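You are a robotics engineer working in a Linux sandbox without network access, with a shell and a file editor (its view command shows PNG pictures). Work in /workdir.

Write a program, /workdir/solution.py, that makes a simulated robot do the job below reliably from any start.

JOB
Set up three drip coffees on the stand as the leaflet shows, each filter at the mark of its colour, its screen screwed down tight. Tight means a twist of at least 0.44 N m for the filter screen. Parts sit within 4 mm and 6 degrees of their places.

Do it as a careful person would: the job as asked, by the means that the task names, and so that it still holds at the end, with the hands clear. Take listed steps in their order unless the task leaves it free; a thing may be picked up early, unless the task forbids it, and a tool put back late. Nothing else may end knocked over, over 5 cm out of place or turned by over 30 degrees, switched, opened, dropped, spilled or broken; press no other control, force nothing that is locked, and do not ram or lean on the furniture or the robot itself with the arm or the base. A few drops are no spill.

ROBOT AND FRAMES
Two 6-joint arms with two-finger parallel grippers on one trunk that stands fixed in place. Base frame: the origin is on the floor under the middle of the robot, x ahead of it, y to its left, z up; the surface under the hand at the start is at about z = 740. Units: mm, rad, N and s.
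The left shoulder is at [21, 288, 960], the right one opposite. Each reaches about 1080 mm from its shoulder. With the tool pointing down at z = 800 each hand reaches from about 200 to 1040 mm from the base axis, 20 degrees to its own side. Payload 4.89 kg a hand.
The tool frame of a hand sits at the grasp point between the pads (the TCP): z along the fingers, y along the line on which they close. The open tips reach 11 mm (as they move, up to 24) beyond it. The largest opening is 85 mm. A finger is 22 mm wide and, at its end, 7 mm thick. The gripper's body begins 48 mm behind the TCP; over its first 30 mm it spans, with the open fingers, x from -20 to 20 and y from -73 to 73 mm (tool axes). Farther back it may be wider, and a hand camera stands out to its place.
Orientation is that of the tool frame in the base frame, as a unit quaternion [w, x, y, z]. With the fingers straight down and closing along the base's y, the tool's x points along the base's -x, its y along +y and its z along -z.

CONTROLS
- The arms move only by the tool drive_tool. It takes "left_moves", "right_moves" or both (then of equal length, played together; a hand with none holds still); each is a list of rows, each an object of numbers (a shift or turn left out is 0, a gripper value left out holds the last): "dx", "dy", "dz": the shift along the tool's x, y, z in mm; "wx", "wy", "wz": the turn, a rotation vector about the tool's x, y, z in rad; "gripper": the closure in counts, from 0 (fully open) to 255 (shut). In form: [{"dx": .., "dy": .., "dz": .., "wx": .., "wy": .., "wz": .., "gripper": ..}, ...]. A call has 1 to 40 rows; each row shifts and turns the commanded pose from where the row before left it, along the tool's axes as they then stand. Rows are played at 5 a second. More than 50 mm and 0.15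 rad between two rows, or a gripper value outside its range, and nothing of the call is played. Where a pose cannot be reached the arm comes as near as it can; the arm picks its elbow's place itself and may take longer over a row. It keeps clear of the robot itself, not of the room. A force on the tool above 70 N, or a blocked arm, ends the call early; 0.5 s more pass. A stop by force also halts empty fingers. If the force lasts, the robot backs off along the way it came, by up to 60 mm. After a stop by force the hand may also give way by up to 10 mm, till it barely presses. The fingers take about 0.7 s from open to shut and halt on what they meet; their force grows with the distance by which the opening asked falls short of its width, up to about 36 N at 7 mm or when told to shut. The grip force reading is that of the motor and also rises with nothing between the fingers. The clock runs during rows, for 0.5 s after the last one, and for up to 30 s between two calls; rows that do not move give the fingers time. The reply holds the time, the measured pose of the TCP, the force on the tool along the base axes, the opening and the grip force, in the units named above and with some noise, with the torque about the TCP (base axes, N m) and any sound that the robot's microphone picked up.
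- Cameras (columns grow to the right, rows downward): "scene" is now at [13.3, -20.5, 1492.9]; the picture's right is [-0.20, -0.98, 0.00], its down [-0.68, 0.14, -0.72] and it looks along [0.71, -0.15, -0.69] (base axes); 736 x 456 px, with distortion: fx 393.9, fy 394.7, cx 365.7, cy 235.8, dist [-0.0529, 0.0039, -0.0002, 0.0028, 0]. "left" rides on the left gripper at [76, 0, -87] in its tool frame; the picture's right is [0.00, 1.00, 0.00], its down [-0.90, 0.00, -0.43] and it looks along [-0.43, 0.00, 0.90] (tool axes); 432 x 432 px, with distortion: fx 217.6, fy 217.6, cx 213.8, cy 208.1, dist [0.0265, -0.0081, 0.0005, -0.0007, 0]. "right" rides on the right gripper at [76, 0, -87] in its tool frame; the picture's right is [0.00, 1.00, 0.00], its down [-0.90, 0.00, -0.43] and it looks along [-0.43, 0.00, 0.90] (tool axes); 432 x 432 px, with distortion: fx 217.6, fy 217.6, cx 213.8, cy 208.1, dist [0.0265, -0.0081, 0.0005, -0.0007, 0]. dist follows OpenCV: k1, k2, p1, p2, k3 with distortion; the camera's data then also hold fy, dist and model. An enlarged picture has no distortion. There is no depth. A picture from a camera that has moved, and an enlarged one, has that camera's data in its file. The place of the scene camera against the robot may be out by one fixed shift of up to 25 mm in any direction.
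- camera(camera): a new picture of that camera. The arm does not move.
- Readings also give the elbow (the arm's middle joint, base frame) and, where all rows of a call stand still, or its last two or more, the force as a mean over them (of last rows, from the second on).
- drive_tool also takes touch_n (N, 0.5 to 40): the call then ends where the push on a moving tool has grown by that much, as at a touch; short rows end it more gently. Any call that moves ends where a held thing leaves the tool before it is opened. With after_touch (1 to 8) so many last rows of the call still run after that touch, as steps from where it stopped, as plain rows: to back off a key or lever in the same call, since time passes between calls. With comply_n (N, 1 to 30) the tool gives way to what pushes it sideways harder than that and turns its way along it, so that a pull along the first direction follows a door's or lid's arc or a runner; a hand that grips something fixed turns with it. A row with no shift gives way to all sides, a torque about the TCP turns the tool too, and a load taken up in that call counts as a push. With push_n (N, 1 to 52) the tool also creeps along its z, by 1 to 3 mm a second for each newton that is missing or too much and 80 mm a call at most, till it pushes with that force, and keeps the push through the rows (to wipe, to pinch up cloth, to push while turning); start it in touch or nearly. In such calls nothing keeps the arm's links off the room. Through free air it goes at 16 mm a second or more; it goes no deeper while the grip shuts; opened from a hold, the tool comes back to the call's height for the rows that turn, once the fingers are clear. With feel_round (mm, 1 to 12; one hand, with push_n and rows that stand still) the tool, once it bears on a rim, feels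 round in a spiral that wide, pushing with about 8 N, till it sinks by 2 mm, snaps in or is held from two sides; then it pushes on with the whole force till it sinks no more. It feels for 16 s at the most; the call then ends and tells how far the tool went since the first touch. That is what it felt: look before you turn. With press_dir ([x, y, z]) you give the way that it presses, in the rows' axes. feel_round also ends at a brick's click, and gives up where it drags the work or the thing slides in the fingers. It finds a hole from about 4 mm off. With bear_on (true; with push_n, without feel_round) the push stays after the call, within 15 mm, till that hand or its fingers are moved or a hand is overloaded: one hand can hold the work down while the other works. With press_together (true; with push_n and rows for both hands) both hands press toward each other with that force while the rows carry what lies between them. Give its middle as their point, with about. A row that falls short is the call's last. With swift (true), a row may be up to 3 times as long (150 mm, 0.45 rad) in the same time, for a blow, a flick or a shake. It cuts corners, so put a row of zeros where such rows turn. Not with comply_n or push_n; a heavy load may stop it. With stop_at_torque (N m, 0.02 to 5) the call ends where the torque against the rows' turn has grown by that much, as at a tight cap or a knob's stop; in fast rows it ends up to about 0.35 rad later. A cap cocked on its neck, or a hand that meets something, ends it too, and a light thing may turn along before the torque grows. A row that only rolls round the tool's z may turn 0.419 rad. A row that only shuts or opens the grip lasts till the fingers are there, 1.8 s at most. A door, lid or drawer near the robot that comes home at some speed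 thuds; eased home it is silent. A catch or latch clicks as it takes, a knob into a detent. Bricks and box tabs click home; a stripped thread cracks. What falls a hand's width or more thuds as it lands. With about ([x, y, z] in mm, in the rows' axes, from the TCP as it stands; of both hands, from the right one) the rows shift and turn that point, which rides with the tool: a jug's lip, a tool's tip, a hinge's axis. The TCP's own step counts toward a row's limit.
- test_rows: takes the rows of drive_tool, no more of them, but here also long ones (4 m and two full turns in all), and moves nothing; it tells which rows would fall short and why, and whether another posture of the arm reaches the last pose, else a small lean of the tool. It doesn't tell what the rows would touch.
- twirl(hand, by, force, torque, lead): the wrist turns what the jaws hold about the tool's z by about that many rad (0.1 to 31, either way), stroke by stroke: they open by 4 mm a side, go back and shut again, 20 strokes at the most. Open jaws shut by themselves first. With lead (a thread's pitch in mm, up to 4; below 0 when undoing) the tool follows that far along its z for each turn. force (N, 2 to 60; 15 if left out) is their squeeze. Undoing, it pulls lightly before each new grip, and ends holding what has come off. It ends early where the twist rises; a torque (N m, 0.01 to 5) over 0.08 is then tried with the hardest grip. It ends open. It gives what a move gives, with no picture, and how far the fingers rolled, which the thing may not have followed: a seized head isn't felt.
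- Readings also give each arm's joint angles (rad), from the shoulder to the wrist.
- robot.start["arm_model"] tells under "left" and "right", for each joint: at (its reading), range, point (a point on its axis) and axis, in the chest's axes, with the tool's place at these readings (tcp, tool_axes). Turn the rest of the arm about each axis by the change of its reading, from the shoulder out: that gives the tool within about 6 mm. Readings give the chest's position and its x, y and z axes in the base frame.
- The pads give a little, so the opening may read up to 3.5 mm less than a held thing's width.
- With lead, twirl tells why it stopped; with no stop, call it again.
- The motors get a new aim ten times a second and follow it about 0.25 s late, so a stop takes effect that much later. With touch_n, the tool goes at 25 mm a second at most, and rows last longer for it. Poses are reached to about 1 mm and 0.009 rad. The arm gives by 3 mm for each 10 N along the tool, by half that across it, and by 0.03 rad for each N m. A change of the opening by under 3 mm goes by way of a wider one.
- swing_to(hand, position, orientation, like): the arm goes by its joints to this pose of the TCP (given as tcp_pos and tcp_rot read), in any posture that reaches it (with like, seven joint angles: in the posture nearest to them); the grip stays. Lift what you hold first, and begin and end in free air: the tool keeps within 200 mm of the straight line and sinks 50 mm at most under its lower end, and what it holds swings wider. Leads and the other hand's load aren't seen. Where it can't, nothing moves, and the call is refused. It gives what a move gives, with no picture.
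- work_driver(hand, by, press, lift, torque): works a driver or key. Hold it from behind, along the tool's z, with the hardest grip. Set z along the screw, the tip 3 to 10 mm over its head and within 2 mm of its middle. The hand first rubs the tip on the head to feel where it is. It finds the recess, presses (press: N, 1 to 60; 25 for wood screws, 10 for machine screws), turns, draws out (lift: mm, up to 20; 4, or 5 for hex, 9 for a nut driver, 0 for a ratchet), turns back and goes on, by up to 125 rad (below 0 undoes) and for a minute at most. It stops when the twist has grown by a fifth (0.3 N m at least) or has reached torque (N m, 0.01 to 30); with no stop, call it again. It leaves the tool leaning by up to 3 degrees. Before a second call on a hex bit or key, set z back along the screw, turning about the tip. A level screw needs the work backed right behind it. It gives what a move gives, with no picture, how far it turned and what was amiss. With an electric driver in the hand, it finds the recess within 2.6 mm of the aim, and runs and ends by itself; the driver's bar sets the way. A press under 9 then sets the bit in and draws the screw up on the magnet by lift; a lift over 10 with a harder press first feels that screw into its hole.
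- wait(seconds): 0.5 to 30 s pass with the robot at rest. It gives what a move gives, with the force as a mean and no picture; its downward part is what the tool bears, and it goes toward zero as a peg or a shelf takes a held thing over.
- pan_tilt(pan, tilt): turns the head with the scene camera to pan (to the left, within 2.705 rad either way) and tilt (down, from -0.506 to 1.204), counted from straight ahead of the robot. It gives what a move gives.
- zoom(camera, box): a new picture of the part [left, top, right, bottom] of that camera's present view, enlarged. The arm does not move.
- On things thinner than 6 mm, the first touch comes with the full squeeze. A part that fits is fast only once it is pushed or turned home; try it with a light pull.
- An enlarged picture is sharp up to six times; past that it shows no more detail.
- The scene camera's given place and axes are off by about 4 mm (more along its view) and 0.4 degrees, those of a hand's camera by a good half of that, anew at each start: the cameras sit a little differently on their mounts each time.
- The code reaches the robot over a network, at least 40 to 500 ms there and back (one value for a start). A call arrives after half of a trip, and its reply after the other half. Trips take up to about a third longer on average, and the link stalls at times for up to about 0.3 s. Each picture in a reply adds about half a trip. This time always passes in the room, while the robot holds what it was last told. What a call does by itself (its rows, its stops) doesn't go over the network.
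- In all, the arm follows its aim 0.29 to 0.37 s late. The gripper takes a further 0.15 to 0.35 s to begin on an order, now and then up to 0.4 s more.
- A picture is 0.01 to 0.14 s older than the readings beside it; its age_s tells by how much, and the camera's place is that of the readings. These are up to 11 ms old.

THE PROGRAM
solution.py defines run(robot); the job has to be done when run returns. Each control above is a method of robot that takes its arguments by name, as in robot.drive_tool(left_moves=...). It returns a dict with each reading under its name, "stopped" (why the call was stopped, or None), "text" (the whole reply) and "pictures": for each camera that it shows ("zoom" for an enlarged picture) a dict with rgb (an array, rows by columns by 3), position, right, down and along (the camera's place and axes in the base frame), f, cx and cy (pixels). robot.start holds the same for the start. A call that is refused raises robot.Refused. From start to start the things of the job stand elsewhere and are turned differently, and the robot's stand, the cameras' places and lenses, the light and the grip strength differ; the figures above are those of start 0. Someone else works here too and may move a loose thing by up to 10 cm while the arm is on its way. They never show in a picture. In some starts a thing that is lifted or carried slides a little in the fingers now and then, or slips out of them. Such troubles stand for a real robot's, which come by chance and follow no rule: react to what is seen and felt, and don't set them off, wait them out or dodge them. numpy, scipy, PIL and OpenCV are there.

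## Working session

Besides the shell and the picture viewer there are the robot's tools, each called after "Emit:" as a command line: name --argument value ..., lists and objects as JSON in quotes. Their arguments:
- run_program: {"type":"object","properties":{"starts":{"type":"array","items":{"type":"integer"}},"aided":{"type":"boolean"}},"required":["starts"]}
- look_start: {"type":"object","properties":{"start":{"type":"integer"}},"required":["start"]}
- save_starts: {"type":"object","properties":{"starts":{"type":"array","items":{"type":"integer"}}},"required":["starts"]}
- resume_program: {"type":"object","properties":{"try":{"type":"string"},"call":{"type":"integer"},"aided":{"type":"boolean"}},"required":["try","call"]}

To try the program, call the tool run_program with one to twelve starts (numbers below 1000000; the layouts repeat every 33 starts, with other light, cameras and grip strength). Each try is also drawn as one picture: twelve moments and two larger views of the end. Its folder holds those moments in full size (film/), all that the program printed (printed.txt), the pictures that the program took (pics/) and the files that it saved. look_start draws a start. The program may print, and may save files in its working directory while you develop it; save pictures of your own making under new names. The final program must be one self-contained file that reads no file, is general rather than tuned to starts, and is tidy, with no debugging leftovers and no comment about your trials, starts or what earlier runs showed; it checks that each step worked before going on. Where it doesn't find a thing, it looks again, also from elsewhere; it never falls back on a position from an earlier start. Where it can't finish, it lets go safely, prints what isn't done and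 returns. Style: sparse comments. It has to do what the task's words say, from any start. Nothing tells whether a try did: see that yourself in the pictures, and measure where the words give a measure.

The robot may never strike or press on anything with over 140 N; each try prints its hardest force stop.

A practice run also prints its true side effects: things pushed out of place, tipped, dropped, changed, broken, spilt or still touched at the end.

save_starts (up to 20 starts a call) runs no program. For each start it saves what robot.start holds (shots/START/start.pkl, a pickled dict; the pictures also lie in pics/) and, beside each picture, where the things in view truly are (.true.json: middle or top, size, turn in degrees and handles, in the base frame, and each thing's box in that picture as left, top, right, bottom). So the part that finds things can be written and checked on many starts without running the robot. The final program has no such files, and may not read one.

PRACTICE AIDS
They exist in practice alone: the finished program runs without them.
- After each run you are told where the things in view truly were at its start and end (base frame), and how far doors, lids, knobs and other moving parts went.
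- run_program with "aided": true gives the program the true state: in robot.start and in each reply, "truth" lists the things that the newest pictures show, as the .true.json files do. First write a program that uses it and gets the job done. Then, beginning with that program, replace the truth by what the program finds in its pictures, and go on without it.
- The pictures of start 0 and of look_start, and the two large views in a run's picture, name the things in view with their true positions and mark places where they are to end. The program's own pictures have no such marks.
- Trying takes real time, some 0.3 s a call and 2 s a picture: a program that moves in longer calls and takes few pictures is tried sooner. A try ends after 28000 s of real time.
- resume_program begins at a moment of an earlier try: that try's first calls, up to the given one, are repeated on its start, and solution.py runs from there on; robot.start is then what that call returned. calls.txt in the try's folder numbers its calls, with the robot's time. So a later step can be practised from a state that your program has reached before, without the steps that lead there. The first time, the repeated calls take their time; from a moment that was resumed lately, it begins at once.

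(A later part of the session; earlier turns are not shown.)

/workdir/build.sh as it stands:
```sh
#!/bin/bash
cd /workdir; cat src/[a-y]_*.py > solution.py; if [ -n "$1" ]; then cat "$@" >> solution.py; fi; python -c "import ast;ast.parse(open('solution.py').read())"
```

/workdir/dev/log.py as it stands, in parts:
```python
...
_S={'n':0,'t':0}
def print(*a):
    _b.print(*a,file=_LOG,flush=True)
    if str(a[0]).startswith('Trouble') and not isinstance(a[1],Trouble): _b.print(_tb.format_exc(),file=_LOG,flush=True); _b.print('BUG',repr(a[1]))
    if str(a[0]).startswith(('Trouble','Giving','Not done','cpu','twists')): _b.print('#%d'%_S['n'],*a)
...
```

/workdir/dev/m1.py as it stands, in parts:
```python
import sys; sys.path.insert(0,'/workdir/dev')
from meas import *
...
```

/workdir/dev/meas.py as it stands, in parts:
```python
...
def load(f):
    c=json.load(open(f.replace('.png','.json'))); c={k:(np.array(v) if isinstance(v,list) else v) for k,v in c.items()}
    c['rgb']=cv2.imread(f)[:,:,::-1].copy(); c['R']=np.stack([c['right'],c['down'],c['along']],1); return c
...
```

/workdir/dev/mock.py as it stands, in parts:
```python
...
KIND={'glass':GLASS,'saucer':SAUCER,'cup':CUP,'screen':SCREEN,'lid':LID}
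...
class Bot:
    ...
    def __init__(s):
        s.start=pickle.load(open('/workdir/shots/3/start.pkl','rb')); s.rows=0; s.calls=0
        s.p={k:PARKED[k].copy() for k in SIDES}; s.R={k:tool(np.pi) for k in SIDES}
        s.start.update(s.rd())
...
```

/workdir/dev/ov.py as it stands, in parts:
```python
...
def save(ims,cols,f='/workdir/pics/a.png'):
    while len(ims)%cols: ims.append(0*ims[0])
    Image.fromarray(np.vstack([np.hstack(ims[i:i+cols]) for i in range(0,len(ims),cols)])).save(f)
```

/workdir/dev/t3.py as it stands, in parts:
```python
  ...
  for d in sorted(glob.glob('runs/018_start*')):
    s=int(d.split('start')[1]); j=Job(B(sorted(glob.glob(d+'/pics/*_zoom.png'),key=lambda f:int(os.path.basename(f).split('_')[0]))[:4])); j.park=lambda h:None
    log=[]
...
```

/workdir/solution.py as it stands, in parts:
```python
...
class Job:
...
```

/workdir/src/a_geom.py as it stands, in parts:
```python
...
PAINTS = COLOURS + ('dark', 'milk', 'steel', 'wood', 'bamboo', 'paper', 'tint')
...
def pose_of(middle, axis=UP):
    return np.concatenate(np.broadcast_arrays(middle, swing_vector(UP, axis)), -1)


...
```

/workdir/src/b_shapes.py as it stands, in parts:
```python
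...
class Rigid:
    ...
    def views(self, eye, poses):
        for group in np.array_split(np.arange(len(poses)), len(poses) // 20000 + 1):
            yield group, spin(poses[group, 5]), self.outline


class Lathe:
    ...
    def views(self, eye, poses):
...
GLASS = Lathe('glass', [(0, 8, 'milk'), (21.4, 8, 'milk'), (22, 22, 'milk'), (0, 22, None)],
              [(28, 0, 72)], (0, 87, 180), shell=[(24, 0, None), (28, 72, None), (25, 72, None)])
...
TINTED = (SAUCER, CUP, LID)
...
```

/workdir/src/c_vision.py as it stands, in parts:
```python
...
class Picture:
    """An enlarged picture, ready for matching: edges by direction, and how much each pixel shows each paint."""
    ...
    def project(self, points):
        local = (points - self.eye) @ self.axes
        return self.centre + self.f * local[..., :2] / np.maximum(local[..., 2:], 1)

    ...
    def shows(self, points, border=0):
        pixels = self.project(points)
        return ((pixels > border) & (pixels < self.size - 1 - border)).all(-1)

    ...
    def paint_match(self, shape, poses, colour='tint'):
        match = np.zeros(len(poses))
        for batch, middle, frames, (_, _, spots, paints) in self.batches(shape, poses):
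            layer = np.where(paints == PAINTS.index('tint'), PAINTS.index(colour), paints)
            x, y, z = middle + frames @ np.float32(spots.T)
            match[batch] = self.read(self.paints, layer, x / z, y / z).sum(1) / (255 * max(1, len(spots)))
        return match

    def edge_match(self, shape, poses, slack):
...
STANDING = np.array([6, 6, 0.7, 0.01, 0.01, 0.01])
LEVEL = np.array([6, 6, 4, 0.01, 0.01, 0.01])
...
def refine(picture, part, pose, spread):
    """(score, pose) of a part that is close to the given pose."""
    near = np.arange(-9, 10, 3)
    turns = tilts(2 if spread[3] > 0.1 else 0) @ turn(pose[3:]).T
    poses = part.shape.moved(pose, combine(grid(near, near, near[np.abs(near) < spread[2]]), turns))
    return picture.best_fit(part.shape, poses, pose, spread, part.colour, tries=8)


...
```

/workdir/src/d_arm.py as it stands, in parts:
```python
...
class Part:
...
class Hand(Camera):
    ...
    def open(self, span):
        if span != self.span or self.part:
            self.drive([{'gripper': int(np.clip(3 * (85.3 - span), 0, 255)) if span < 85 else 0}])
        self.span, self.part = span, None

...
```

View /workdir/runs/032_start90/film.png

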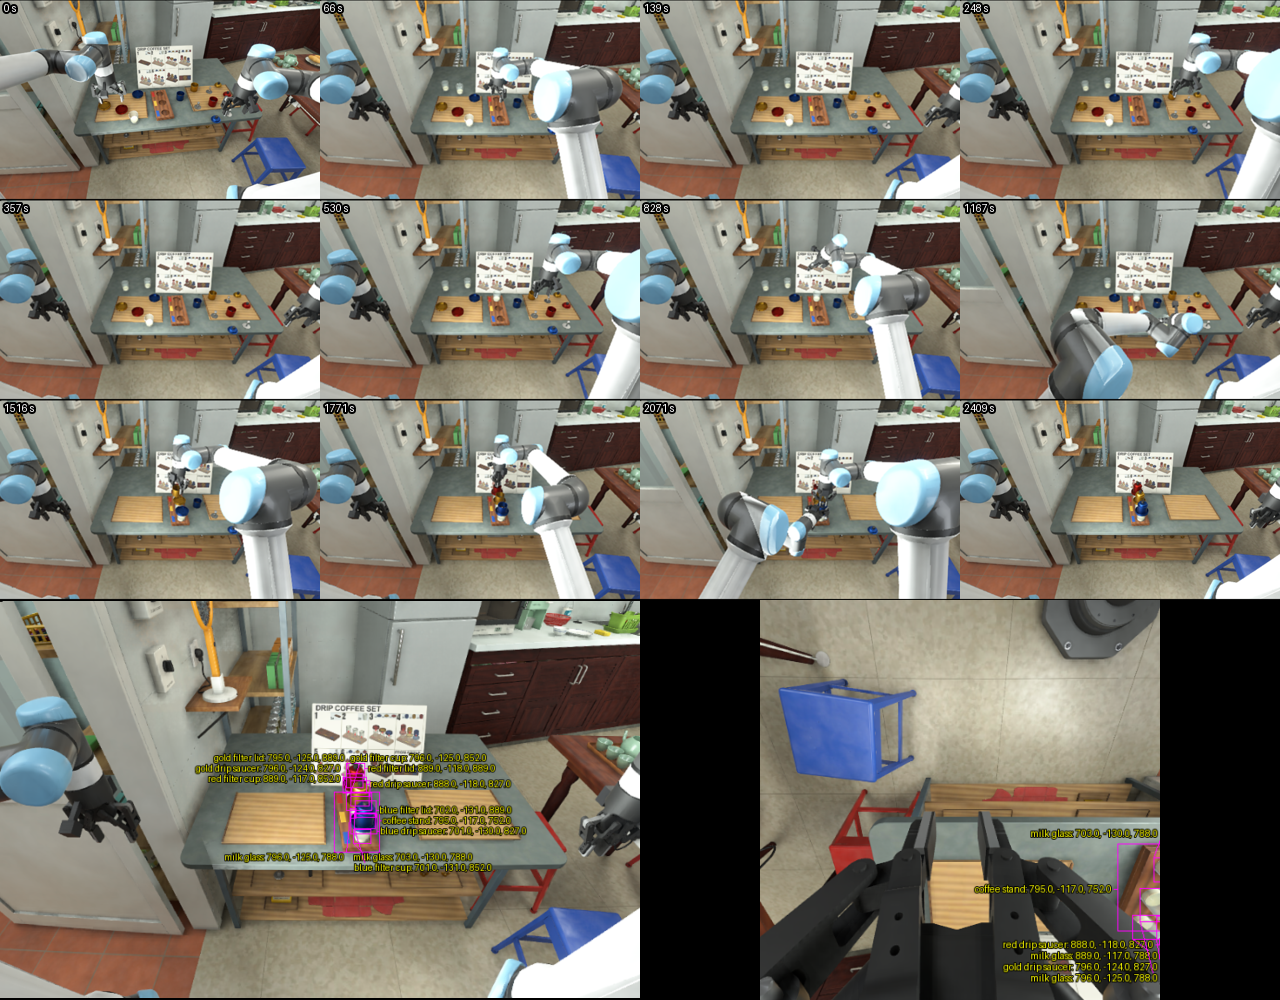

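```bash
cd /workdir && grep -n pan_tilt runs/032_start90/calls.txt runs/032_start86/calls.txt runs/032_start95/calls.txt runs/032_start67/calls.txt; awk '{printf "%s:%s%s ", $1, int($2), substr($4,1,1)}' runs/032_start90/calls.txt | cut -c1-3200
```

```text
runs/032_start90/calls.txt:3:3 6.1 s pan_tilt
runs/032_start90/calls.txt:35:35 106.9 s pan_tilt
runs/032_start90/calls.txt:50:50 164.1 s pan_tilt
runs/032_start90/calls.txt:133:133 442.3 s pan_tilt
runs/032_start90/calls.txt:188:188 663.4 s pan_tilt
runs/032_start90/calls.txt:243:243 883.2 s pan_tilt
runs/032_start90/calls.txt:295:295 1076.2 s pan_tilt
runs/032_start86/calls.txt:3:3 6.4 s pan_tilt
runs/032_start86/calls.txt:708:708 1407.9 s pan_tilt
runs/032_start95/calls.txt:3:3 7.1 s pan_tilt
runs/032_start95/calls.txt:223:223 506.9 s pan_tilt
runs/032_start67/calls.txt:3:3 6.2 s pan_tilt
runs/032_start67/calls.txt:751:751 1310.1 s pan_tilt
1:2d 2:4d 3:6p 4:6z 5:6z 6:7z 7:7z 8:32d 9:32z 10:35d 11:35z 12:40d 13:40z 14:49d 15:51d 16:51z 17:58d 18:62d 19:62z 20:65d 21:65z 22:69d 23:69z 24:76d 25:76z 26:81d 27:85d 28:91d 29:91z 30:96d 31:96z 32:96z 33:98z 34:105d 35:106p 36:107z 37:107z 38:108z 39:108z 40:138z 41:140z 42:142z 43:143z 44:144z 45:153d 46:153z 47:154z 48:155z 49:162d 50:164p 51:164z 52:164z 53:165z 54:165z 55:196z 56:197z 57:199z 58:200z 59:202z 60:208d 61:208z 62:231d 63:233d 64:233z 65:243z 66:247d 67:247z 68:259z 69:265d 70:265z 71:277z 72:279z 73:285d 74:286d 75:289d 76:289z 77:298d 78:304d 79:305z 80:315d 81:315z 82:323z 83:325z 84:326z 85:328z 86:329z 87:334d 88:334z 89:341z 90:343z 91:344z 92:346z 93:348z 94:356d 95:362d 96:362z 97:368z 98:370z 99:374d 100:380d 101:384d 102:386d 103:386z 104:388z 105:391d 106:394d 107:396d 108:398d 109:401d 110:401z 111:404z 112:406d 113:406z 114:409d 115:410d 116:411d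 117:413d 118:414d 119:415d 120:416d 121:418d 122:419d 123:421d 124:423d 125:424d 126:425d 127:427d 128:428d 129:429d 130:431d 131:431z 132:437d 133:442p 134:442z 135:443z 136:443z 137:444z 138:474z 139:475z 140:477z 141:479z 142:481z 143:486d 144:486z 145:499z 146:502z 147:505z 148:507z 149:511z 150:516d 151:517d 152:518z 153:528d 154:529d 155:529z 156:540z 157:544d 158:544z 159:556z 160:562d 161:564d 162:565z 163:573d 164:579d 165:580z 166:589d 167:590z 168:597z 169:599z 170:600z 171:602z 172:604z 173:608d 174:609z 175:617z 176:618z 177:620z 178:621z 179:623z 180:630d 181:635d 182:636z 183:641z 184:648d 185:653d 186:653z 187:659d 188:663p 189:663z 190:664z 191:664z 192:665z 193:695z 194:697z 195:698z 196:700z 197:701z 198:706d 199:707z 200:719z 201:722z 202:728d 203:728z 204:737z 205:738z 206:743d 207:743z 208:753z 209:757d 210:758z 211:771z 212:773z 213:775z 214:777z 215:783d 216:785d 217:786z 218:795d 219:801d 220:801z 221:810d 222:810z 223:818z 224:819z 225:821z 226:822z 227:824z 228:828d 229:828z 230:836z 231:838z 232:839z 233:841z 234:842z 235:849d 236:855d 237:855z 238:861z 239:868d 240:872d 241:873z 242:879d 243:883p 244:883z 245:884z 246:884z 247:884z 248:912z 249:913z 250:914z 251:915z 252:917z 253:922d 254:922z 255:930z 256:933z 257:934z 258:939d 259:939z 260:949d 261:949z 262:961d 263:962z 264:974z 265:976z 266:978z 267:983d 268:986d 269:986z 270:992z 271:996d 272:1002d 273:1002z 274:1010d 275:1011z 276:1017z 277:1018z 278:1019z 279:1021z 280:1022z 281:1026d 282:1026z 283:1033z 284:1035z 285:1036z 286:1038z 287:1040z 288:1046d 289:1052d 290:1052z 291:1062d 292:1066d 293:1066z 294:1072d 295:1076p 296:1076z 297:1077z 298:1077z 299:1078z 300:1108z 301:1109z 302:1110z 303:1112z 304:1113z 305:1119d 306:1120z 307:1126d 308:1132d 309:1132z 310:1133z 311:1134z 312:1137d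 313:1141d 314:1143d 315:1145d 316:1150d 317:1151z 318:1152z 319:1155d 320:1156z 321:1158d 322:1160d 323:1162d 324:1164d 325:1164z 326:1166d 327:1175d 328:1180d 329:1181z 330:1181z 331:1182z 332:1185d 333:1189d 334:1191d 335:1193d 336:1196d 337:1197z 338:1198z 339:1200d 340:1200z 341:1203d 342:1204d 343:1207d 344:1208d 345:1209d 346:1210d 347:1212d 348:1213d 349:1214d 350:1216d 351:1216z 352:1219d 353:1224d 354:1229d 355:1229z 356:1232z 357:1234d 358:1237d 359:1239d 360:1241d 361:1243d 362:1243z
```

```bash
cd /workdir && cat > /tmp/early.py <<'E'


_adv=Job.advance
def _advance(j):
    if _S['n']>135: return False
    return _adv(j)
Job.advance=_advance
E
./build.sh dev/log.py /tmp/early.py && tail -5 solution.py
```

```text
_adv=Job.advance
def _advance(j):
    if _S['n']>135: return False
    return _adv(j)
Job.advance=_advance
```

Emit:
run_program --starts '[90,95]' --aided true

```text
start 90: the program ran to its end; ended at 304 s after 159 calls; force stops 0; side effects: none; picture: runs/033_start90/film.png
truly, at the start (base frame, mm): coffee stand middle [795.0, -118.0, 752.0], turned -176.0 degrees; milk glass middle [1029.0, 267.0, 776.0], turned 145.0 degrees; red drip saucer middle [765.0, 145.0, 757.0], turned -90.0 degrees; red filter cup middle [751.0, -459.0, 773.0], turned -148.0 degrees; red filter lid middle [831.0, -602.0, 766.0], turned -10.0 degrees; milk glass middle [665.0, 64.0, 780.0], turned 43.0 degrees; gold drip saucer middle [814.0, 260.0, 757.0], turned 114.0 degrees; gold filter cup middle [921.0, -380.0, 773.0], turned -90.0 degrees; gold filter lid middle [947.0, -581.0, 766.0], turned -30.0 degrees; milk glass middle [989.0, 151.0, 776.0], turned -171.0 degrees; blue drip saucer middle [907.0, 38.0, 757.0],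 turned 30.0 degrees; blue filter cup middle [844.0, -258.0, 765.0], turned 57.0 degrees; blue filter lid middle [621.0, -435.0, 758.0], turned 35.0 degrees; filter screen middle [740.0, -355.0, 769.0], turned 171.0 degrees; filter screen middle [887.0, -488.0, 769.0], turned 41.0 degrees; filter screen middle [659.0, -536.0, 761.0], turned 101.0 degrees
truly, at the end (base frame, mm): coffee stand middle [795.0, -118.0, 752.0], turned -176.0 degrees; milk glass middle [1029.0, 267.0, 776.0], turned 145.0 degrees; red drip saucer middle [765.0, 145.0, 757.0], turned -90.0 degrees; red filter cup middle [751.0, -459.0, 773.0], turned -148.0 degrees; red filter lid middle [831.0, -602.0, 766.0], turned -10.0 degrees; milk glass middle [795.0, -125.0, 788.0], turned 29.0 degrees; gold drip saucer middle [814.0, 260.0, 757.0], turned 114.0 degrees; gold filter cup middle [921.0, -380.0, 773.0], turned -90.0 degrees; gold filter lid middle [947.0, -581.0, 766.0], turned -30.0 degrees; milk glass middle [889.0, -118.0, 788.0], turned 177.0 degrees; blue drip saucer middle [907.0, 38.0, 757.0], turned 30.0 degrees; blue filter cup middle [844.0, -258.0, 765.0], turned 57.0 degrees; blue filter lid middle [621.0, -435.0, 758.0], turned 35.0 degrees; filter screen middle [740.0, -355.0, 769.0], turned 171.0 degrees; filter screen middle [887.0, -488.0, 769.0], turned 41.0 degrees; filter screen middle [659.0, -536.0, 761.0], turned 101.0 degrees
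#55 Trouble: the glass is not where it was
#73 Trouble: the glass is not where it was
#159 Not done at well 1: saucer, cup, screen, lid, screwing the screen tight
#159 Not done at well 2: saucer, cup, screen, lid, screwing the screen tight
#159 Not done at well 3: glass, saucer, cup, screen, lid, screwing the screen tight
#159 twists [[], [], []]
#159 cpu 59 s, real 220 s, robot 304 s, peak 259 MB

start 95: the program ran to its end; ended at 331 s after 161 calls; force stops 0; side effects: none; picture: runs/033_start95/film.png
truly, at the start (base frame, mm): coffee stand middle [875.0, -70.0, 752.0], turned -90.0 degrees; milk glass middle [963.0, 324.0, 784.0], turned -31.0 degrees; red drip saucer middle [815.0, 245.0, 757.0], turned -90.0 degrees; red filter cup middle [780.0, -599.0, 765.0], turned -151.0 degrees; red filter lid middle [744.0, -159.0, 758.0], turned -142.0 degrees; milk glass middle [820.0, 139.0, 784.0], turned 11.0 degrees; gold drip saucer middle [723.0, 137.0, 754.0], turned 179.0 degrees; gold filter cup middle [666.0, -278.0, 765.0], turned -28.0 degrees; gold filter lid middle [949.0, -599.0, 758.0], turned 132.0 degrees; milk glass middle [701.0, 255.0, 776.0], turned 22.0 degrees; blue drip saucer middle [1075.0, 395.0, 749.0], turned 145.0 degrees; blue filter cup middle [967.0, -371.0, 773.0], turned 33.0 degrees; blue filter lid middle [735.0, 18.0, 758.0], turned -63.0 degrees; filter screen middle [928.0, -274.0, 769.0], turned -84.0 degrees; filter screen middle [731.0, -376.0, 767.0], turned 39.0 degrees; filter screen middle [874.0, -459.0, 769.0], turned 113.0 degrees
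truly, at the end (base frame, mm): coffee stand middle [856.0, -69.0, 752.0], turned -81.0 degrees; milk glass middle [877.0, -162.0, 788.0], turned -76.0 degrees; red drip saucer middle [815.0, 245.0, 757.0], turned -90.0 degrees; red filter cup middle [780.0, -599.0, 765.0], turned -151.0 degrees; red filter lid middle [744.0, -159.0, 758.0], turned -142.0 degrees; milk glass middle [864.0, -68.0, 788.0], turned -4.0 degrees; gold drip saucer middle [723.0, 137.0, 754.0], turned 179.0 degrees; gold filter cup middle [666.0, -278.0, 765.0], turned -28.0 degrees; gold filter lid middle [949.0, -599.0, 758.0], turned 132.0 degrees; milk glass middle [849.0, 25.0, 788.0], turned 9.0 degrees; blue drip saucer middle [876.0, -161.0, 827.0], turned 114.0 degrees; blue filter cup middle [967.0, -371.0, 773.0], turned 33.0 degrees; blue filter lid middle [735.0, 18.0, 758.0], turned -63.0 degrees; filter screen middle [928.0, -274.0, 769.0], turned -84.0 degrees; filter screen middle [731.0, -376.0, 767.0], turned 39.0 degrees; filter screen middle [874.0, -459.0, 769.0], turned 113.0 degrees
#161 Not done at well 1: saucer, cup, screen, lid, screwing the screen tight
#161 Not done at well 2: saucer, cup, screen, lid, screwing the screen tight
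#161 Not done at well 3: cup, screen, lid, screwing the screen tight
#161 twists [[], [], []]
#161 cpu 17 s, real 182 s, robot 331 s, peak 207 MB
```

```bash
cd /workdir && ./build.sh && cut -c1-420 runs/033_start90/log.txt | grep -v 'aim\|feel\|held' | head -70; echo; grep -n 'missing' runs/033_start95/log.txt | cut -c1-420
```

```text
    6/  13 #7 stand [ 795.39 -123.72    3.2 ] ['red', 'gold', 'blue'] table [ 593.23 -174.72    0.  ] leaflet [990.28, -185.19, -0.03] boards [[818.29, 138.59, 0.0], [832.82, -490.49, 0.0]] missing [] mount [0.  2.8 2.5]
  truth []
  mount [ 0.95  0.63 -2.58] [-0.25  0.13 -0.54] stand [ 794.91 -116.89] 184.32 4 truth d=[-0.1  1.1  0. ] tilt 0
  mount [ 1.28  0.93 -2.73] [ 0.04  0.11 -0.01] stand [ 795.05 -117.49] 183.98 4 truth d=[0.1 0.5 0. ] tilt 0
   59/  38 #25 SEARCH
   59/  38 #25 REVIEW
   59/  38 #25 stand [ 794.98 -117.19    3.22] ['red', 'gold', 'blue'] table [ 592.82 -168.19    0.  ] leaflet [989.87, -178.66, -0.03] boards [[817.88, 145.12, 0.0], [832.41, -483.96, 0.0]] missing [] mount [-6.5  3.1  2.2]
  truth []
  loose [('screen', [654.0, -531.0, 766.0], 0), ('screen', [742.0, -356.0, 766.0], 1), ('screen', [887.0, -489.0, 766.0], 1), ('blue lid', [617.0, -431.0, 762.0], 1), ('red lid', [832.0, -604.0, 763.0], 1), ('gold saucer', [819.0, 261.0, 755.0], 0), ('glass', [1026.0, 265.0, 780.0], 1), ('glass', [985.0, 150.0, 780.0], 1), ('glass', [665.0, 64.0, 780.0], 12), ('red saucer', [769.0, 146.0, 755.0], 0), ('blue saucer', 
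   59/  38 #25 carry glass cost 8.1 0
   59/  38 #25 PICK glass [985. 150. 780.] left head 330 lean 30 
   66/  40 #27 PICK glass [985. 150. 780.] left head 30 lean 38 
  #30 refine LOOSE glass 0.52 [988.6 151.6 775.9] moved [ 0.2 -0.2 -0.4] tilt 0.3 truth d=[-0.4  0.6 -0.1] tilt 0
  #30 refine LEVEL glass 0.51 [988.6 151.7 775.9] moved [0.  0.1 0. ] tilt 0.2 truth d=[-0.4  0.7 -0.1] tilt 0
  #31 locate left glass tint from [988. 152. 776.] 0.52 ([988.5, 151.7, 776.0], 'tilt 0') truth d=[-0.5  0.7  0. ] tilt 0
    close left 56 True 54.5
   83/  51 #35 PLACE glass [ 889.3 -118.1  788. ] 0 head 15
  #37 refine HELD glass 0.60 [ 791.3 -144.4  883.3] moved [-0.2  1.   0. ] tilt 0.8 truth d=[-0.7  0.6  0.3] tilt 1
  #38 stand [ 794.89 -117.31  752.      0.      0.      3.22] truth d=[-0.1  0.7 -0. ] tilt 0
  #40 refine HELD glass 0.50 [ 889.3 -117.5  812.5] moved [-0.1 -0.2  0.1] tilt 0.4 truth d=[-0.7  0.5  0.5] tilt 0
  #50 refine STANDING glass 0.74 [ 888.5 -117.9  788. ] moved [-0.7  0.4  0. ] tilt 0.3 truth d=[-0.5  0.1 -0. ] tilt 0
  #50 refine LOOSE glass 0.74 [ 888.6 -117.9  787.9] moved [-0.7  0.4 -0.1] tilt 0.3 truth d=[-0.4  0.1 -0.1] tilt 0
  103/  65 #50 carry glass cost 8.0 1
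  103/  65 #50 PICK glass [1026.  265.  780.] left head 30 lean 38 
  #54 refine LOOSE glass 0.39 [1029.2  267.2  776.1] moved [ 3.   2.3 -4.3] tilt 0.3 truth d=[0.2 0.2 0.1] tilt 0
  #54 refine LEVEL glass 0.40 [1029.3  267.3  775.9] moved [ 0.   0.1 -0.2] tilt 0.2 truth d=[ 0.3  0.3 -0.1] tilt 0
  #55 locate left glass tint from [1026.  265.  780.] 0.45 ([1029.1, 267.3, 776.2], 'tilt 0') truth d=[0.1 0.3 0.2] tilt 0
Trouble: the glass is not where it was
  #62 locate scene glass tint from [1028.  265.  779.] 0.78 ([1033.7, 266.6, 774.1], 'tilt 0') truth d=[ 4.7 -0.4 -1.9] tilt 0
  #63 locate scene glass tint from [1027.  265.  780.] 0.76 ([1034.1, 266.7, 774.0], 'tilt 0') truth d=[ 5.1 -0.3 -2. ] tilt 0
  #64 locate scene glass tint from [ 972. -332.  773.] 0.38 ([973.5, -333.1, 773.0], 'tilt 89') truth d=[  84.5 -215.1  -15. ] tilt 0
  #65 locate scene glass tint from [716.  64. 780.] 0.20 ([693.2, 64.1, 776.0], 'tilt 47') truth d=[28.2  0.1 -4. ] tilt 11
  #66 locate scene glass tint from [ 975. -132.  781.] 0.24 ([988.3, -111.8, 773.7], 'tilt 73') truth d=[ 99.3   6.2 -14.3] tilt 0
  117/  94 #66 stand [ 794.89 -117.31    3.22] ['red', 'gold', 'blue'] table [ 592.82 -168.19    0.  ] leaflet [989.96, -178.81, -0.03] boards [[818.51, 145.4, 0.0], [832.36, -483.98, 0.0]] missing [] mount [-6.5  3.1  2.2]
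  truth []
  loose [('screen', [654.0, -532.0, 766.0], 0), ('screen', [741.0, -356.0, 766.0], 0), ('screen', [887.0, -489.0, 766.0], 1), ('blue lid', [617.0, -431.0, 762.0], 1), ('red lid', [832.0, -604.0, 763.0], 1), ('gold saucer', [819.0, 261.0, 755.0], 0), ('glass', [665.0, 64.0, 780.0], 12), ('red saucer', [769.0, 146.0, 755.0], 1), ('blue saucer', [911.0, 38.0, 755.0], 1), ('gold lid', [948.0, -583.0, 763.0], 1), ('red cu
  117/  94 #66 SEARCH
  117/  94 #66 REVIEW
  #68 refine STANDING glass 0.84 [ 889.4 -118.   787.9] moved [ 0.9 -0.1 -0.1] tilt 0.3 truth d=[ 0.4  0.  -0.1] tilt 0
  #68 refine LOOSE glass 0.85 [ 889.5 -118.   787.8] moved [ 1.  -0.1 -0.2] tilt 0.4 truth d=[ 0.5  0.  -0.2] tilt 0
  135/  97 #68 stand [ 794.89 -117.31    3.22] ['red', 'gold', 'blue'] table [ 592.82 -168.19    0.  ] leaflet [989.96, -178.81, -0.03] boards [[818.51, 145.4, 0.0], [832.36, -483.98, 0.0]] missing [] mount [-6.5  3.1  2.2]
  truth []
  loose [('screen', [654.0, -532.0, 766.0], 0), ('screen', [741.0, -356.0, 766.0], 0), ('screen', [887.0, -489.0, 766.0], 1), ('blue lid', [617.0, -431.0, 762.0], 1), ('red lid', [832.0, -604.0, 763.0], 1), ('gold saucer', [819.0, 261.0, 755.0], 0), ('glass', [665.0, 64.0, 780.0], 12), ('red saucer', [769.0, 146.0, 755.0], 1), ('blue saucer', [911.0, 38.0, 755.0], 1), ('gold lid', [948.0, -583.0, 763.0], 1), ('red cu
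  135/  97 #68 carry glass cost 8.1 1
  135/  97 #68 PICK glass [1034.  267.  774.] left head 30 lean 38 
  #72 refine LOOSE glass 0.28 [1028.9  267.2  776. ] moved [-4.7  0.6  1.9] tilt 0.3 truth d=[-0.1  0.2 -0. ] tilt 0
  #72 refine LEVEL glass 0.28 [1028.9  267.2  775.9] moved [ 0.   0.  -0.1] tilt 0.2 truth d=[-0.1  0.2 -0.1] tilt 0
  #73 locate left glass tint from [1034.  267.  774.] 0.43 ([1028.9, 267.3, 775.9], 'tilt 0') truth d=[-0.1  0.3 -0.1] tilt 0
Trouble: the glass is not where it was
  #81 locate scene glass tint from [ 972. -332.  773.] 0.38 ([974.4, -333.4, 772.7], 'tilt 89') truth d=[  85.4 -215.4  -15.3] tilt 0
  #82 locate scene glass tint from [1027.  265.  780.] 0.75 ([1033.0, 266.4, 774.5], 'tilt 0') truth d=[ 4.  -0.6 -1.5] tilt 0
  #83 locate scene glass tint from [701.  23. 775.] 0.26 ([696.8, 17.4, 772.3], 'tilt 88') truth d=[ 31.8 -46.6  -7.7] tilt 11
  #84 locate scene glass tint from [1027.  265.  780.] 0.76 ([1033.5, 266.5, 774.3], 'tilt 0') truth d=[ 4.5 -0.5 -1.7] tilt 0
  #85 locate scene glass tint from [1238. -412.  772.] 0.24 ([1218.6, -407.1, 773.1], 'tilt 98') truth d=[ 329.6 -289.1  -14.9] tilt 0
  155/ 126 #85 stand [ 794.89 -117.31    3.22] ['red', 'gold', 'blue'] table [ 592.82 -168.19    0.  ] leaflet [989.96, -178.81, -0.03] boards [[818.64, 145.24, 0.0], [832.36, -483.4, 0.0]] missing [('glass', 'tint')] mount [-6.5  3.1  2.2]
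  truth []
  loose [('screen', [654.0, -532.0, 765.0], 0), ('screen', [742.0, -356.0, 766.0], 1), ('screen', [888.0, -489.0, 766.0], 1), ('blue lid', [617.0, -431.0, 762.0], 1), ('red lid', [833.0, -604.0, 763.0], 2), ('gold saucer', [819.0, 261.0, 755.0], 0), ('glass', [665.0, 64.0, 780.0], 12), ('red saucer', [769.0, 146.0, 755.0], 1), ('blue saucer', [911.0, 38.0, 755.0], 1), ('gold lid', [948.0, -583.0, 763.0], 1), ('red cu
  155/ 126 #85 SEARCH
  #89 locate right glass tint from [ 909. -136.  855.] 0.62 ([889.7, -118.0, 787.3], 'tilt 0') truth d=[ 0.7 -0.  -0.7] tilt 0
  #90 locate right glass tint from [ 968. -105.  775.] 0.25 ([959.0, -105.3, 781.4], 'tilt 90') truth d=[70.  12.7 -6.6] tilt 0
  #91 locate right glass tint from [ 850. -126.  799.] 0.67 ([889.7, -117.9, 787.3], 'tilt 0') truth d=[ 0.7  0.1 -0.7] tilt 0
  #92 locate right glass tint from [ 909. -104.  862.] 0.32 ([924.6, -114.5, 819.7], 'tilt 88') truth d=[35.6  3.5 31.7] tilt 0
  #99 locate right glass tint from [645.  -5. 778.] 0.35 ([644.4, -0.2, 779.9], 'tilt 78') truth d=[-20.6 -64.2  -0.1] tilt 11
  #109 locate right glass tint from [ 973. -150.  770.] 0.27 ([975.3, -126.4, 768.3], 'tilt 82') truth d=[ 86.3  -8.4 -19.7] tilt 0
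  #110 locate right glass tint from [ 972. -353.  772.] 0.27 ([967.1, -348.9, 771.7], 'tilt 87') truth d=[  78.1 -230.9  -16.3] tilt 0
  #111 locate right glass tint from [ 973. -153.  768.] 0.32 ([975.3, -125.4, 770.4], 'tilt 82') truth d=[ 86.3  -7.4 -17.6] tilt 0
  #112 locate right glass tint from [1173. -407.  774.] 0.23 ([1139.9, -412.7, 774.8], 'tilt 90') truth d=[ 250.9 -294.7  -13.2] tilt 0
  #113 locate right glass tint from [ 968. -302.  771.] 0.29 ([968.5, -301.5, 773.7], 'tilt 87') truth d=[  79.5 -183.5  -14.3] tilt 0
  #116 locate right glass tint from [978.   1. 769.] 0.33 ([979.4, -5.0, 766.0], 'tilt 91') truth d=[ 90.4 113.  -22. ] tilt 0
  #117 locate right glass tint from [973. -99. 772.] 0.45 ([973.8, -102.1, 770.5], 'tilt 84') truth d=[ 84.8  15.9 -17.5] tilt 0

1:    7/  13 #7 stand [877.59 -51.8    4.72] ['red', 'gold', 'blue'] table [644.76 -52.54   0.  ] leaflet [1052.65, -60.6, 0.05] boards [[866.63, 263.25, 0.01], [870.16, -367.16, 0.0]] missing [] mount [0.  1.8 1.6]
7:   73/  41 #28 stand [874.68 -69.65   4.7 ] ['red', 'gold', 'blue'] table [641.85 -70.39   0.  ] leaflet [1049.73, -78.45, 0.05] boards [[863.72, 245.4, 0.01], [867.25, -385.02, 0.0]] missing [] mount [17.9  3.7 -0.6]
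```

```bash
cd /workdir && export OMP_NUM_THREADS=1 OPENBLAS_NUM_THREADS=1 && ls runs/033_start90/pics | grep png | tr '\n' ' '; cat > /tmp/g90.py <<'E'
import sys; sys.path.insert(0,'/workdir/dev')
from mock import *
from PIL import Image, ImageDraw
d='runs/033_start90'; ims=[]
for f in sorted(glob.glob(d+'/pics/*_zoom.png')):
    m=json.load(open(f[:-4]+'.json')); rgb=np.array(Image.open(f).convert('RGB'))
    P=Picture(dict(m,rgb=rgb))
    for p in ([1029,267,776.],[989,151,776.]):
        pose=pose_of(np.array(p))
        if P.eye[2]>1400 or not P.shows(pose[:3],60) or (p[0]==989 and int(f[-12:-9])>40): continue
        s,q=refine(P,Part(GLASS,'tint',pose),pose,LEVEL)
        _,(fr,),(pt,_,sp,_)=next(GLASS.views(P.eye,q[None]))
        u,v=np.int32(P.project(q[:3]+sp@fr.T)).T
        print(f[-12:],p,np.round(P.eye),'%.2f edge %.2f paint %.2f'%(s,P.edge_match(GLASS,q[None],0.5)[0],P.paint_match(GLASS,q[None])[0]),np.percentile(rgb[v.clip(0,rgb.shape[0]-1),u.clip(0,rgb.shape[1]-1)],[15,50,85],axis=0).round().tolist())
        im=Image.fromarray(rgb); im.thumbnail((320,320)); ImageDraw.Draw(im).text((3,3),f[-12:-9],fill=(255,255,0)); ims.append(im)
ims=ims[:8]; W=Image.new('RGB',(1280,320*((len(ims)+3)//4)))
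for i,im in enumerate(ims): W.paste(im,(320*(i%4),320*(i//4)))
W.save('/tmp/g90.png')
E
python /tmp/g90.py
```

```text
000_left.png 000_right.png 000_scene.png 005_zoom.png 006_zoom.png 007_zoom.png 008_zoom.png 011_zoom.png 013_zoom.png 016_zoom.png 020_zoom.png 024_zoom.png 027_zoom.png 029_zoom.png 032_zoom.png 038_zoom.png 039_zoom.png 040_zoom.png 048_zoom.png 049_zoom.png 051_zoom.png 064_zoom.png 067_zoom.png 068_zoom.png 070_zoom.png 074_zoom.png 075_zoom.png 076_zoom.png 077_zoom.png 078_zoom.png 080_zoom.png 081_zoom.png 082_zoom.png 083_zoom.png 086_zoom.png 090_zoom.png 091_zoom.png 092_zoom.png 097_zoom.png 098_zoom.png 099_zoom.png 100_zoom.png 101_zoom.png 103_zoom.png 104_zoom.png 105_zoom.png 106_zoom.png 109_zoom.png 110_zoom.png 112_zoom.png 113_zoom.png 114_zoom.png 116_zoom.png 119_zoom.png 121_zoom.png 122_zoom.png 126_zoom.png 131_zoom.png 133_zoom.png 134_zoom.png 135_zoom.png 136_zoom.png 137_zoom.png 138_zoom.png 141_zoom.png 142_zoom.png 143_zoom.png 144_zoom.png 145_zoom.png 146_zoom.png 150_zoom.png 151_zoom.png 156_zoom.png 159_zoom.png 160_zoom.png 167_zoom.png 168_zoom.png 170_zoom.png 184_zoom.png 186_zoom.png 188_zoom.png 038_zoom.png [1029, 267, 776.0] [956. 128. 974.] 0.29 edge 0.79 paint 0.14 [[111.0, 109.0, 92.0], [123.0, 121.0, 102.0], [136.0, 134.0, 110.0]]
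038_zoom.png [989, 151, 776.0] [956. 128. 974.] 0.57 edge 0.81 paint 0.51 [[132.0, 122.0, 95.0], [158.0, 147.0, 118.0], [170.0, 161.0, 135.0]]
039_zoom.png [989, 151, 776.0] [956. 128. 974.] 0.51 edge 0.90 paint 0.33 [[121.0, 112.0, 87.0], [147.0, 136.0, 108.0], [157.0, 149.0, 125.0]]
040_zoom.png [989, 151, 776.0] [956. 128. 974.] 0.52 edge 0.89 paint 0.35 [[122.0, 113.0, 88.0], [146.0, 137.0, 108.0], [158.0, 150.0, 125.0]]
067_zoom.png [1029, 267, 776.0] [995. 245. 974.] 0.33 edge 0.82 paint 0.16 [[112.0, 102.0, 79.0], [133.0, 122.0, 95.0], [145.0, 136.0, 110.0]]
068_zoom.png [1029, 267, 776.0] [995. 245. 974.] 0.39 edge 0.89 paint 0.20 [[113.0, 104.0, 79.0], [135.0, 125.0, 99.0], [150.0, 140.0, 112.0]]
070_zoom.png [1029, 267, 776.0] [995. 245. 974.] 0.45 edge 0.89 paint 0.26 [[118.0, 108.0, 83.0], [140.0, 130.0, 103.0], [156.0, 144.0, 116.0]]
090_zoom.png [1029, 267, 776.0] [998. 247. 970.] 0.31 edge 0.86 paint 0.13 [[110.0, 101.0, 78.0], [129.0, 120.0, 93.0], [143.0, 133.0, 107.0]]
091_zoom.png [1029, 267, 776.0] [998. 247. 970.] 0.27 edge 0.91 paint 0.09 [[103.0, 94.0, 72.0], [126.0, 115.0, 90.0], [137.0, 129.0, 102.0]]
092_zoom.png [1029, 267, 776.0] [998. 247. 970.] 0.45 edge 0.92 paint 0.25 [[115.0, 106.0, 80.0], [139.0, 129.0, 101.0], [155.0, 145.0, 117.0]]
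150_zoom.png [1029, 267, 776.0] [ 998.  239. 1097.] 0.48 edge 0.77 paint 0.41 [[134.0, 124.0, 96.0], [149.0, 139.0, 109.0], [163.0, 154.0, 126.0]]
```

View /tmp/g90.png

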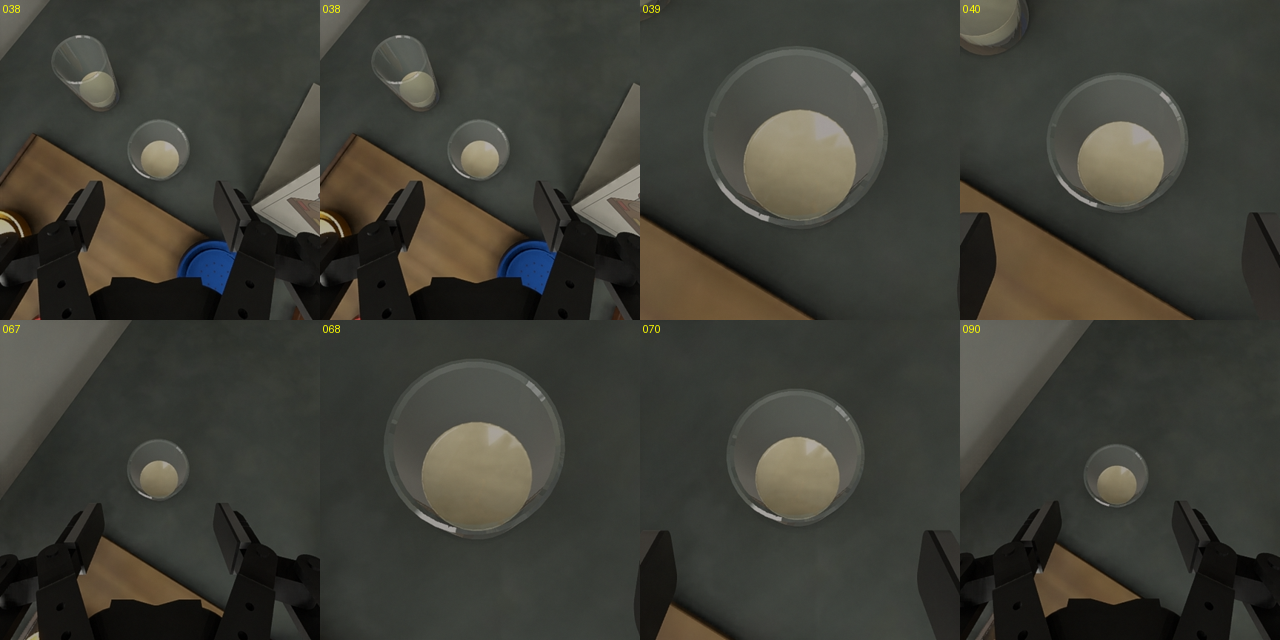

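Emit:
save_starts --starts '[200,201,202,203,204,205,206,207,208,209,210,211,212,213,214,215,216,217,218,219]'

```text
shots/200: start.pkl, pics/000_scene.true.json, pics/000_right.true.json, pics/000_left.true.json
shots/201: start.pkl, pics/000_scene.true.json, pics/000_right.true.json, pics/000_left.true.json
shots/202: start.pkl, pics/000_scene.true.json, pics/000_right.true.json, pics/000_left.true.json
shots/203: start.pkl, pics/000_scene.true.json, pics/000_right.true.json, pics/000_left.true.json
shots/204: start.pkl, pics/000_scene.true.json, pics/000_right.true.json, pics/000_left.true.json
shots/205: start.pkl, pics/000_scene.true.json, pics/000_right.true.json, pics/000_left.true.json
shots/206: start.pkl, pics/000_scene.true.json, pics/000_right.true.json, pics/000_left.true.json
shots/207: start.pkl, pics/000_scene.true.json, pics/000_right.true.json, pics/000_left.true.json
shots/208: start.pkl, pics/000_scene.true.json, pics/000_right.true.json, pics/000_left.true.json
shots/209: start.pkl, pics/000_scene.true.json, pics/000_right.true.json, pics/000_left.true.json
shots/210: start.pkl, pics/000_scene.true.json, pics/000_right.true.json, pics/000_left.true.json
shots/211: start.pkl, pics/000_scene.true.json, pics/000_right.true.json, pics/000_left.true.json
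shots/212: start.pkl, pics/000_scene.true.json, pics/000_right.true.json, pics/000_left.true.json
shots/213: start.pkl, pics/000_scene.true.json, pics/000_right.true.json, pics/000_left.true.json
shots/214: start.pkl, pics/000_scene.true.json, pics/000_right.true.json, pics/000_left.true.json
shots/215: start.pkl, pics/000_scene.true.json, pics/000_right.true.json, pics/000_left.true.json
shots/216: start.pkl, pics/000_scene.true.json, pics/000_right.true.json, pics/000_left.true.json
shots/217: start.pkl, pics/000_scene.true.json, pics/000_right.true.json, pics/000_left.true.json
shots/218: start.pkl, pics/000_scene.true.json, pics/000_right.true.json, pics/000_left.true.json
shots/219: start.pkl, pics/000_scene.true.json, pics/000_right.true.json, pics/000_left.true.json
```

Emit:
save_starts --starts '[220,221,222,223,224,225,226,227,228,229,230,231,232,233,234,235,236,237,238,239]'

```text
shots/220: start.pkl, pics/000_scene.true.json, pics/000_right.true.json, pics/000_left.true.json
shots/221: start.pkl, pics/000_scene.true.json, pics/000_right.true.json, pics/000_left.true.json
shots/222: start.pkl, pics/000_scene.true.json, pics/000_right.true.json, pics/000_left.true.json
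shots/223: start.pkl, pics/000_scene.true.json, pics/000_right.true.json, pics/000_left.true.json
shots/224: start.pkl, pics/000_scene.true.json, pics/000_right.true.json, pics/000_left.true.json
shots/225: start.pkl, pics/000_scene.true.json, pics/000_right.true.json, pics/000_left.true.json
shots/226: start.pkl, pics/000_scene.true.json, pics/000_right.true.json, pics/000_left.true.json
shots/227: start.pkl, pics/000_scene.true.json, pics/000_right.true.json, pics/000_left.true.json
shots/228: start.pkl, pics/000_scene.true.json, pics/000_right.true.json, pics/000_left.true.json
shots/229: start.pkl, pics/000_scene.true.json, pics/000_right.true.json, pics/000_left.true.json
shots/230: start.pkl, pics/000_scene.true.json, pics/000_right.true.json, pics/000_left.true.json
shots/231: start.pkl, pics/000_scene.true.json, pics/000_right.true.json, pics/000_left.true.json
shots/232: start.pkl, pics/000_scene.true.json, pics/000_right.true.json, pics/000_left.true.json
shots/233: start.pkl, pics/000_scene.true.json, pics/000_right.true.json, pics/000_left.true.json
shots/234: start.pkl, pics/000_scene.true.json, pics/000_right.true.json, pics/000_left.true.json
shots/235: start.pkl, pics/000_scene.true.json, pics/000_right.true.json, pics/000_left.true.json
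shots/236: start.pkl, pics/000_scene.true.json, pics/000_right.true.json, pics/000_left.true.json
shots/237: start.pkl, pics/000_scene.true.json, pics/000_right.true.json, pics/000_left.true.json
shots/238: start.pkl, pics/000_scene.true.json, pics/000_right.true.json, pics/000_left.true.json
shots/239: start.pkl, pics/000_scene.true.json, pics/000_right.true.json, pics/000_left.true.json
```

```bash
cd /workdir && ls shots | wc -l; ls shots/200/pics; python - <<'E'
import json
t=json.load(open('/workdir/shots/200/pics/000_left.true.json')); print(str(t)[:700])
print(json.load(open('/workdir/shots/200/pics/000_left.json')))
E
```

```text
60
000_left.json
000_left.png
000_left.true.json
000_right.json
000_right.png
000_right.true.json
000_scene.json
000_scene.png
000_scene.true.json
{'time_s': 0.0, 'things': [{'name': 'coffee stand', 'centre': [825.0, -170.0, 752.0], 'size': [270.0, 110.0, 24.0], 'yaw': -90.0, 'tilt': 0, 'foot_top_z': [740.0, 764.0], 'box': [41, 253, 180, 300]}, {'name': 'milk glass', 'centre': [896.0, 45.0, 784.0], 'size': [56.0, 56.0, 72.0], 'yaw': 120.0, 'tilt': 0, 'foot_top_z': [748.0, 820.0], 'box': [201, 291, 228, 336]}, {'name': 'red drip saucer', 'centre': [654.0, 115.0, 750.0], 'size': [80.0, 80.0, 19.0], 'yaw': -101.0, 'tilt': 1, 'foot_top_z': [740.0, 760.0], 'box': [232, 184, 276, 226]}, {'name': 'red filter cup', 'centre': [1054.0, -660.0, 765.0], 'size': [56.0, 56.0, 50.0], 'yaw': -1.0, 'tilt': 0, 'foot_top_z': [740.0, 790.0]}, {'name': 're
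{'position': [483.5, 43.2, 1118.8], 'right': [-0.0004, 1.0, 0.0007], 'down': [0.9026, 0.0001, 0.4306], 'along': [0.4306, 0.0008, -0.9026], 'f': 217.6, 'cx': 213.8, 'cy': 208.1, 'fy': 217.6, 'dist': [0.0265, -0.0081, 0.0005, -0.0007, 0], 'model': 'radial', 'age_s': 0.024}
```

```bash
cd /workdir && export OMP_NUM_THREADS=1 OPENBLAS_NUM_THREADS=1 && cat > dev/paints.py <<'E'
import sys; sys.path.insert(0,'/workdir/dev')
from mock import *
rows=[]
for d in sorted(glob.glob('shots/*')):
    S=pickle.load(open(d+'/start.pkl','rb'))
    for cam in ('left','right','scene'):
        m=dict(S['pictures'][cam]); K=np.array([[m['f'],0,m['cx']],[0,m['fy'],m['cy']],[0,0,1]]); z=2.5
        N=np.array([[m['f']*z,0,m['cx']*z],[0,m['f']*z,m['cy']*z],[0,0,1]]); h,w=m['rgb'].shape[:2]
        mp=cv2.initUndistortRectifyMap(K,np.array(m['dist']),None,N,(int(w*z),int(h*z)),cv2.CV_32FC1)
        big=cv2.remap(m['rgb'],*mp,cv2.INTER_CUBIC)
        for t in json.load(open(f'{d}/pics/000_{cam}.true.json'))['things']:
            k=t['name'].split()[-1]
            if k not in KIND or 'box' not in t or t['tilt']>4: continue
            b=np.array(t['box'])*z; c=(b[:2]+b[2:])/2; r=max(b[2:]-b[:2])*1.0
            x0,y0=np.int32(c-r); x1,y1=np.int32(c+r)
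            if x0<0 or y0<0 or x1>=big.shape[1] or y1>=big.shape[0]*(0.62 if cam!='scene' else 1): continue
            rgb=big[y0:y1,x0:x1]
            P=Picture(dict(m,rgb=rgb,f=N[0,0],cx=N[0,2]-x0,cy=N[1,2]-y0)); sh=KIND[k]; col=t['name'].split()[0] if sh in TINTED else 'tint'
            pose=pose_of(np.array(t['centre'])); P.centre+=c-(x0,y0)-P.project(pose[:3])
            s,q=refine(P,Part(sh,col,pose),pose,STANDING)
            _,(fr,),(pt,_,sp,pa)=next(sh.views(P.eye,q[None]))
            u,v=np.int32(P.project(q[:3]+sp[pa!=PAINTS.index('dark')]@fr.T)).T
            rows.append(dict(d=d[6:],cam=cam,k=k,col=col,s=s,e=P.edge_match(sh,q[None],0.5)[0],p=P.paint_match(sh,q[None],col)[0],c=np.median(rgb[v.clip(0,rgb.shape[0]-1),u.clip(0,rgb.shape[1]-1)],0),shot=dict(m,rgb=rgb.copy(),f=P.f,cx=P.centre[0],cy=P.centre[1]),q=q))
pickle.dump(rows,open('/tmp/paints.pkl','wb')); print(len(rows))
E
time python dev/paints.py; cat > /tmp/pp.py <<'E'
import sys; sys.path.insert(0,'/workdir/dev')
from mock import *
from PIL import Image, ImageDraw
R=[r for r in pickle.load(open('/tmp/paints.pkl','rb')) if r['e']>0.55]
for r in R: r['p']=Picture(r['shot']).paint_match(KIND[r['k']],r['q'][None],r['col'])[0]
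for key in sorted({(r['k'],r['col']) for r in R}):
    for hand in (1,0):
        X=[r for r in R if (r['k'],r['col'])==key and (r['cam']!='scene')==hand]
        if X: print(key,'hand' if hand else 'head',len(X),np.percentile([r['p'] for r in X],[0,5,25,50]).round(2),end=' | ')
    print()
W=Image.new('RGB',(1280,480))
for i,r in enumerate(sorted(R,key=lambda r:r['p'])[:24]):
    im=Image.fromarray(r['shot']['rgb']).resize((160,160)); ImageDraw.Draw(im).text((2,2),'%s %s %.2f e%.2f\n%s'%(r['d'],r['cam'][0],r['p'],r['e'],r['c'].astype(int)),fill=(255,0,255)); W.paste(im,(160*(i%8),160*(i//8)))
W.save('/tmp/pp.png')
E
python /tmp/pp.py
```

```text
976
('cup', 'blue') hand 5 [0.63 0.63 0.63 0.73] | ('cup', 'blue') head 9 [0.71 0.72 0.74 0.77] | 
('cup', 'gold') hand 7 [0.5  0.51 0.51 0.57] | ('cup', 'gold') head 13 [0.61 0.65 0.68 0.69] | 
('cup', 'red') hand 6 [0.58 0.59 0.66 0.69] | ('cup', 'red') head 9 [0.77 0.78 0.8  0.81] | 
('glass', 'tint') hand 2 [0.77 0.77 0.78 0.78] | ('glass', 'tint') head 9 [0.58 0.7  0.93 0.99] | 
('lid', 'blue') hand 32 [0.77 0.78 0.83 0.86] | ('lid', 'blue') head 26 [0.81 0.83 0.86 0.88] | 
('lid', 'gold') hand 25 [0.52 0.63 0.69 0.75] | ('lid', 'gold') head 23 [0.61 0.62 0.68 0.7 ] | 
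('lid', 'red') hand 29 [0.76 0.76 0.81 0.85] | ('lid', 'red') head 25 [0.79 0.79 0.81 0.82] | 
('saucer', 'blue') hand 2 [0.83 0.84 0.87 0.91] | ('saucer', 'blue') head 5 [0.8  0.81 0.86 0.87] | 
('saucer', 'gold') hand 16 [0.59 0.77 0.85 0.87] | ('saucer', 'gold') head 20 [0.78 0.79 0.81 0.84] | 
('saucer', 'red') hand 4 [0.88 0.88 0.88 0.9 ] | ('saucer', 'red') head 3 [0.84 0.85 0.86 0.88] | 
('screen', 'tint') hand 23 [0.93 0.94 1.   1.  ] | ('screen', 'tint') head 28 [0.7  0.73 0.85 0.88] | 
real	1m24.543s
user	1m19.469s
sys	0m1.590s
```

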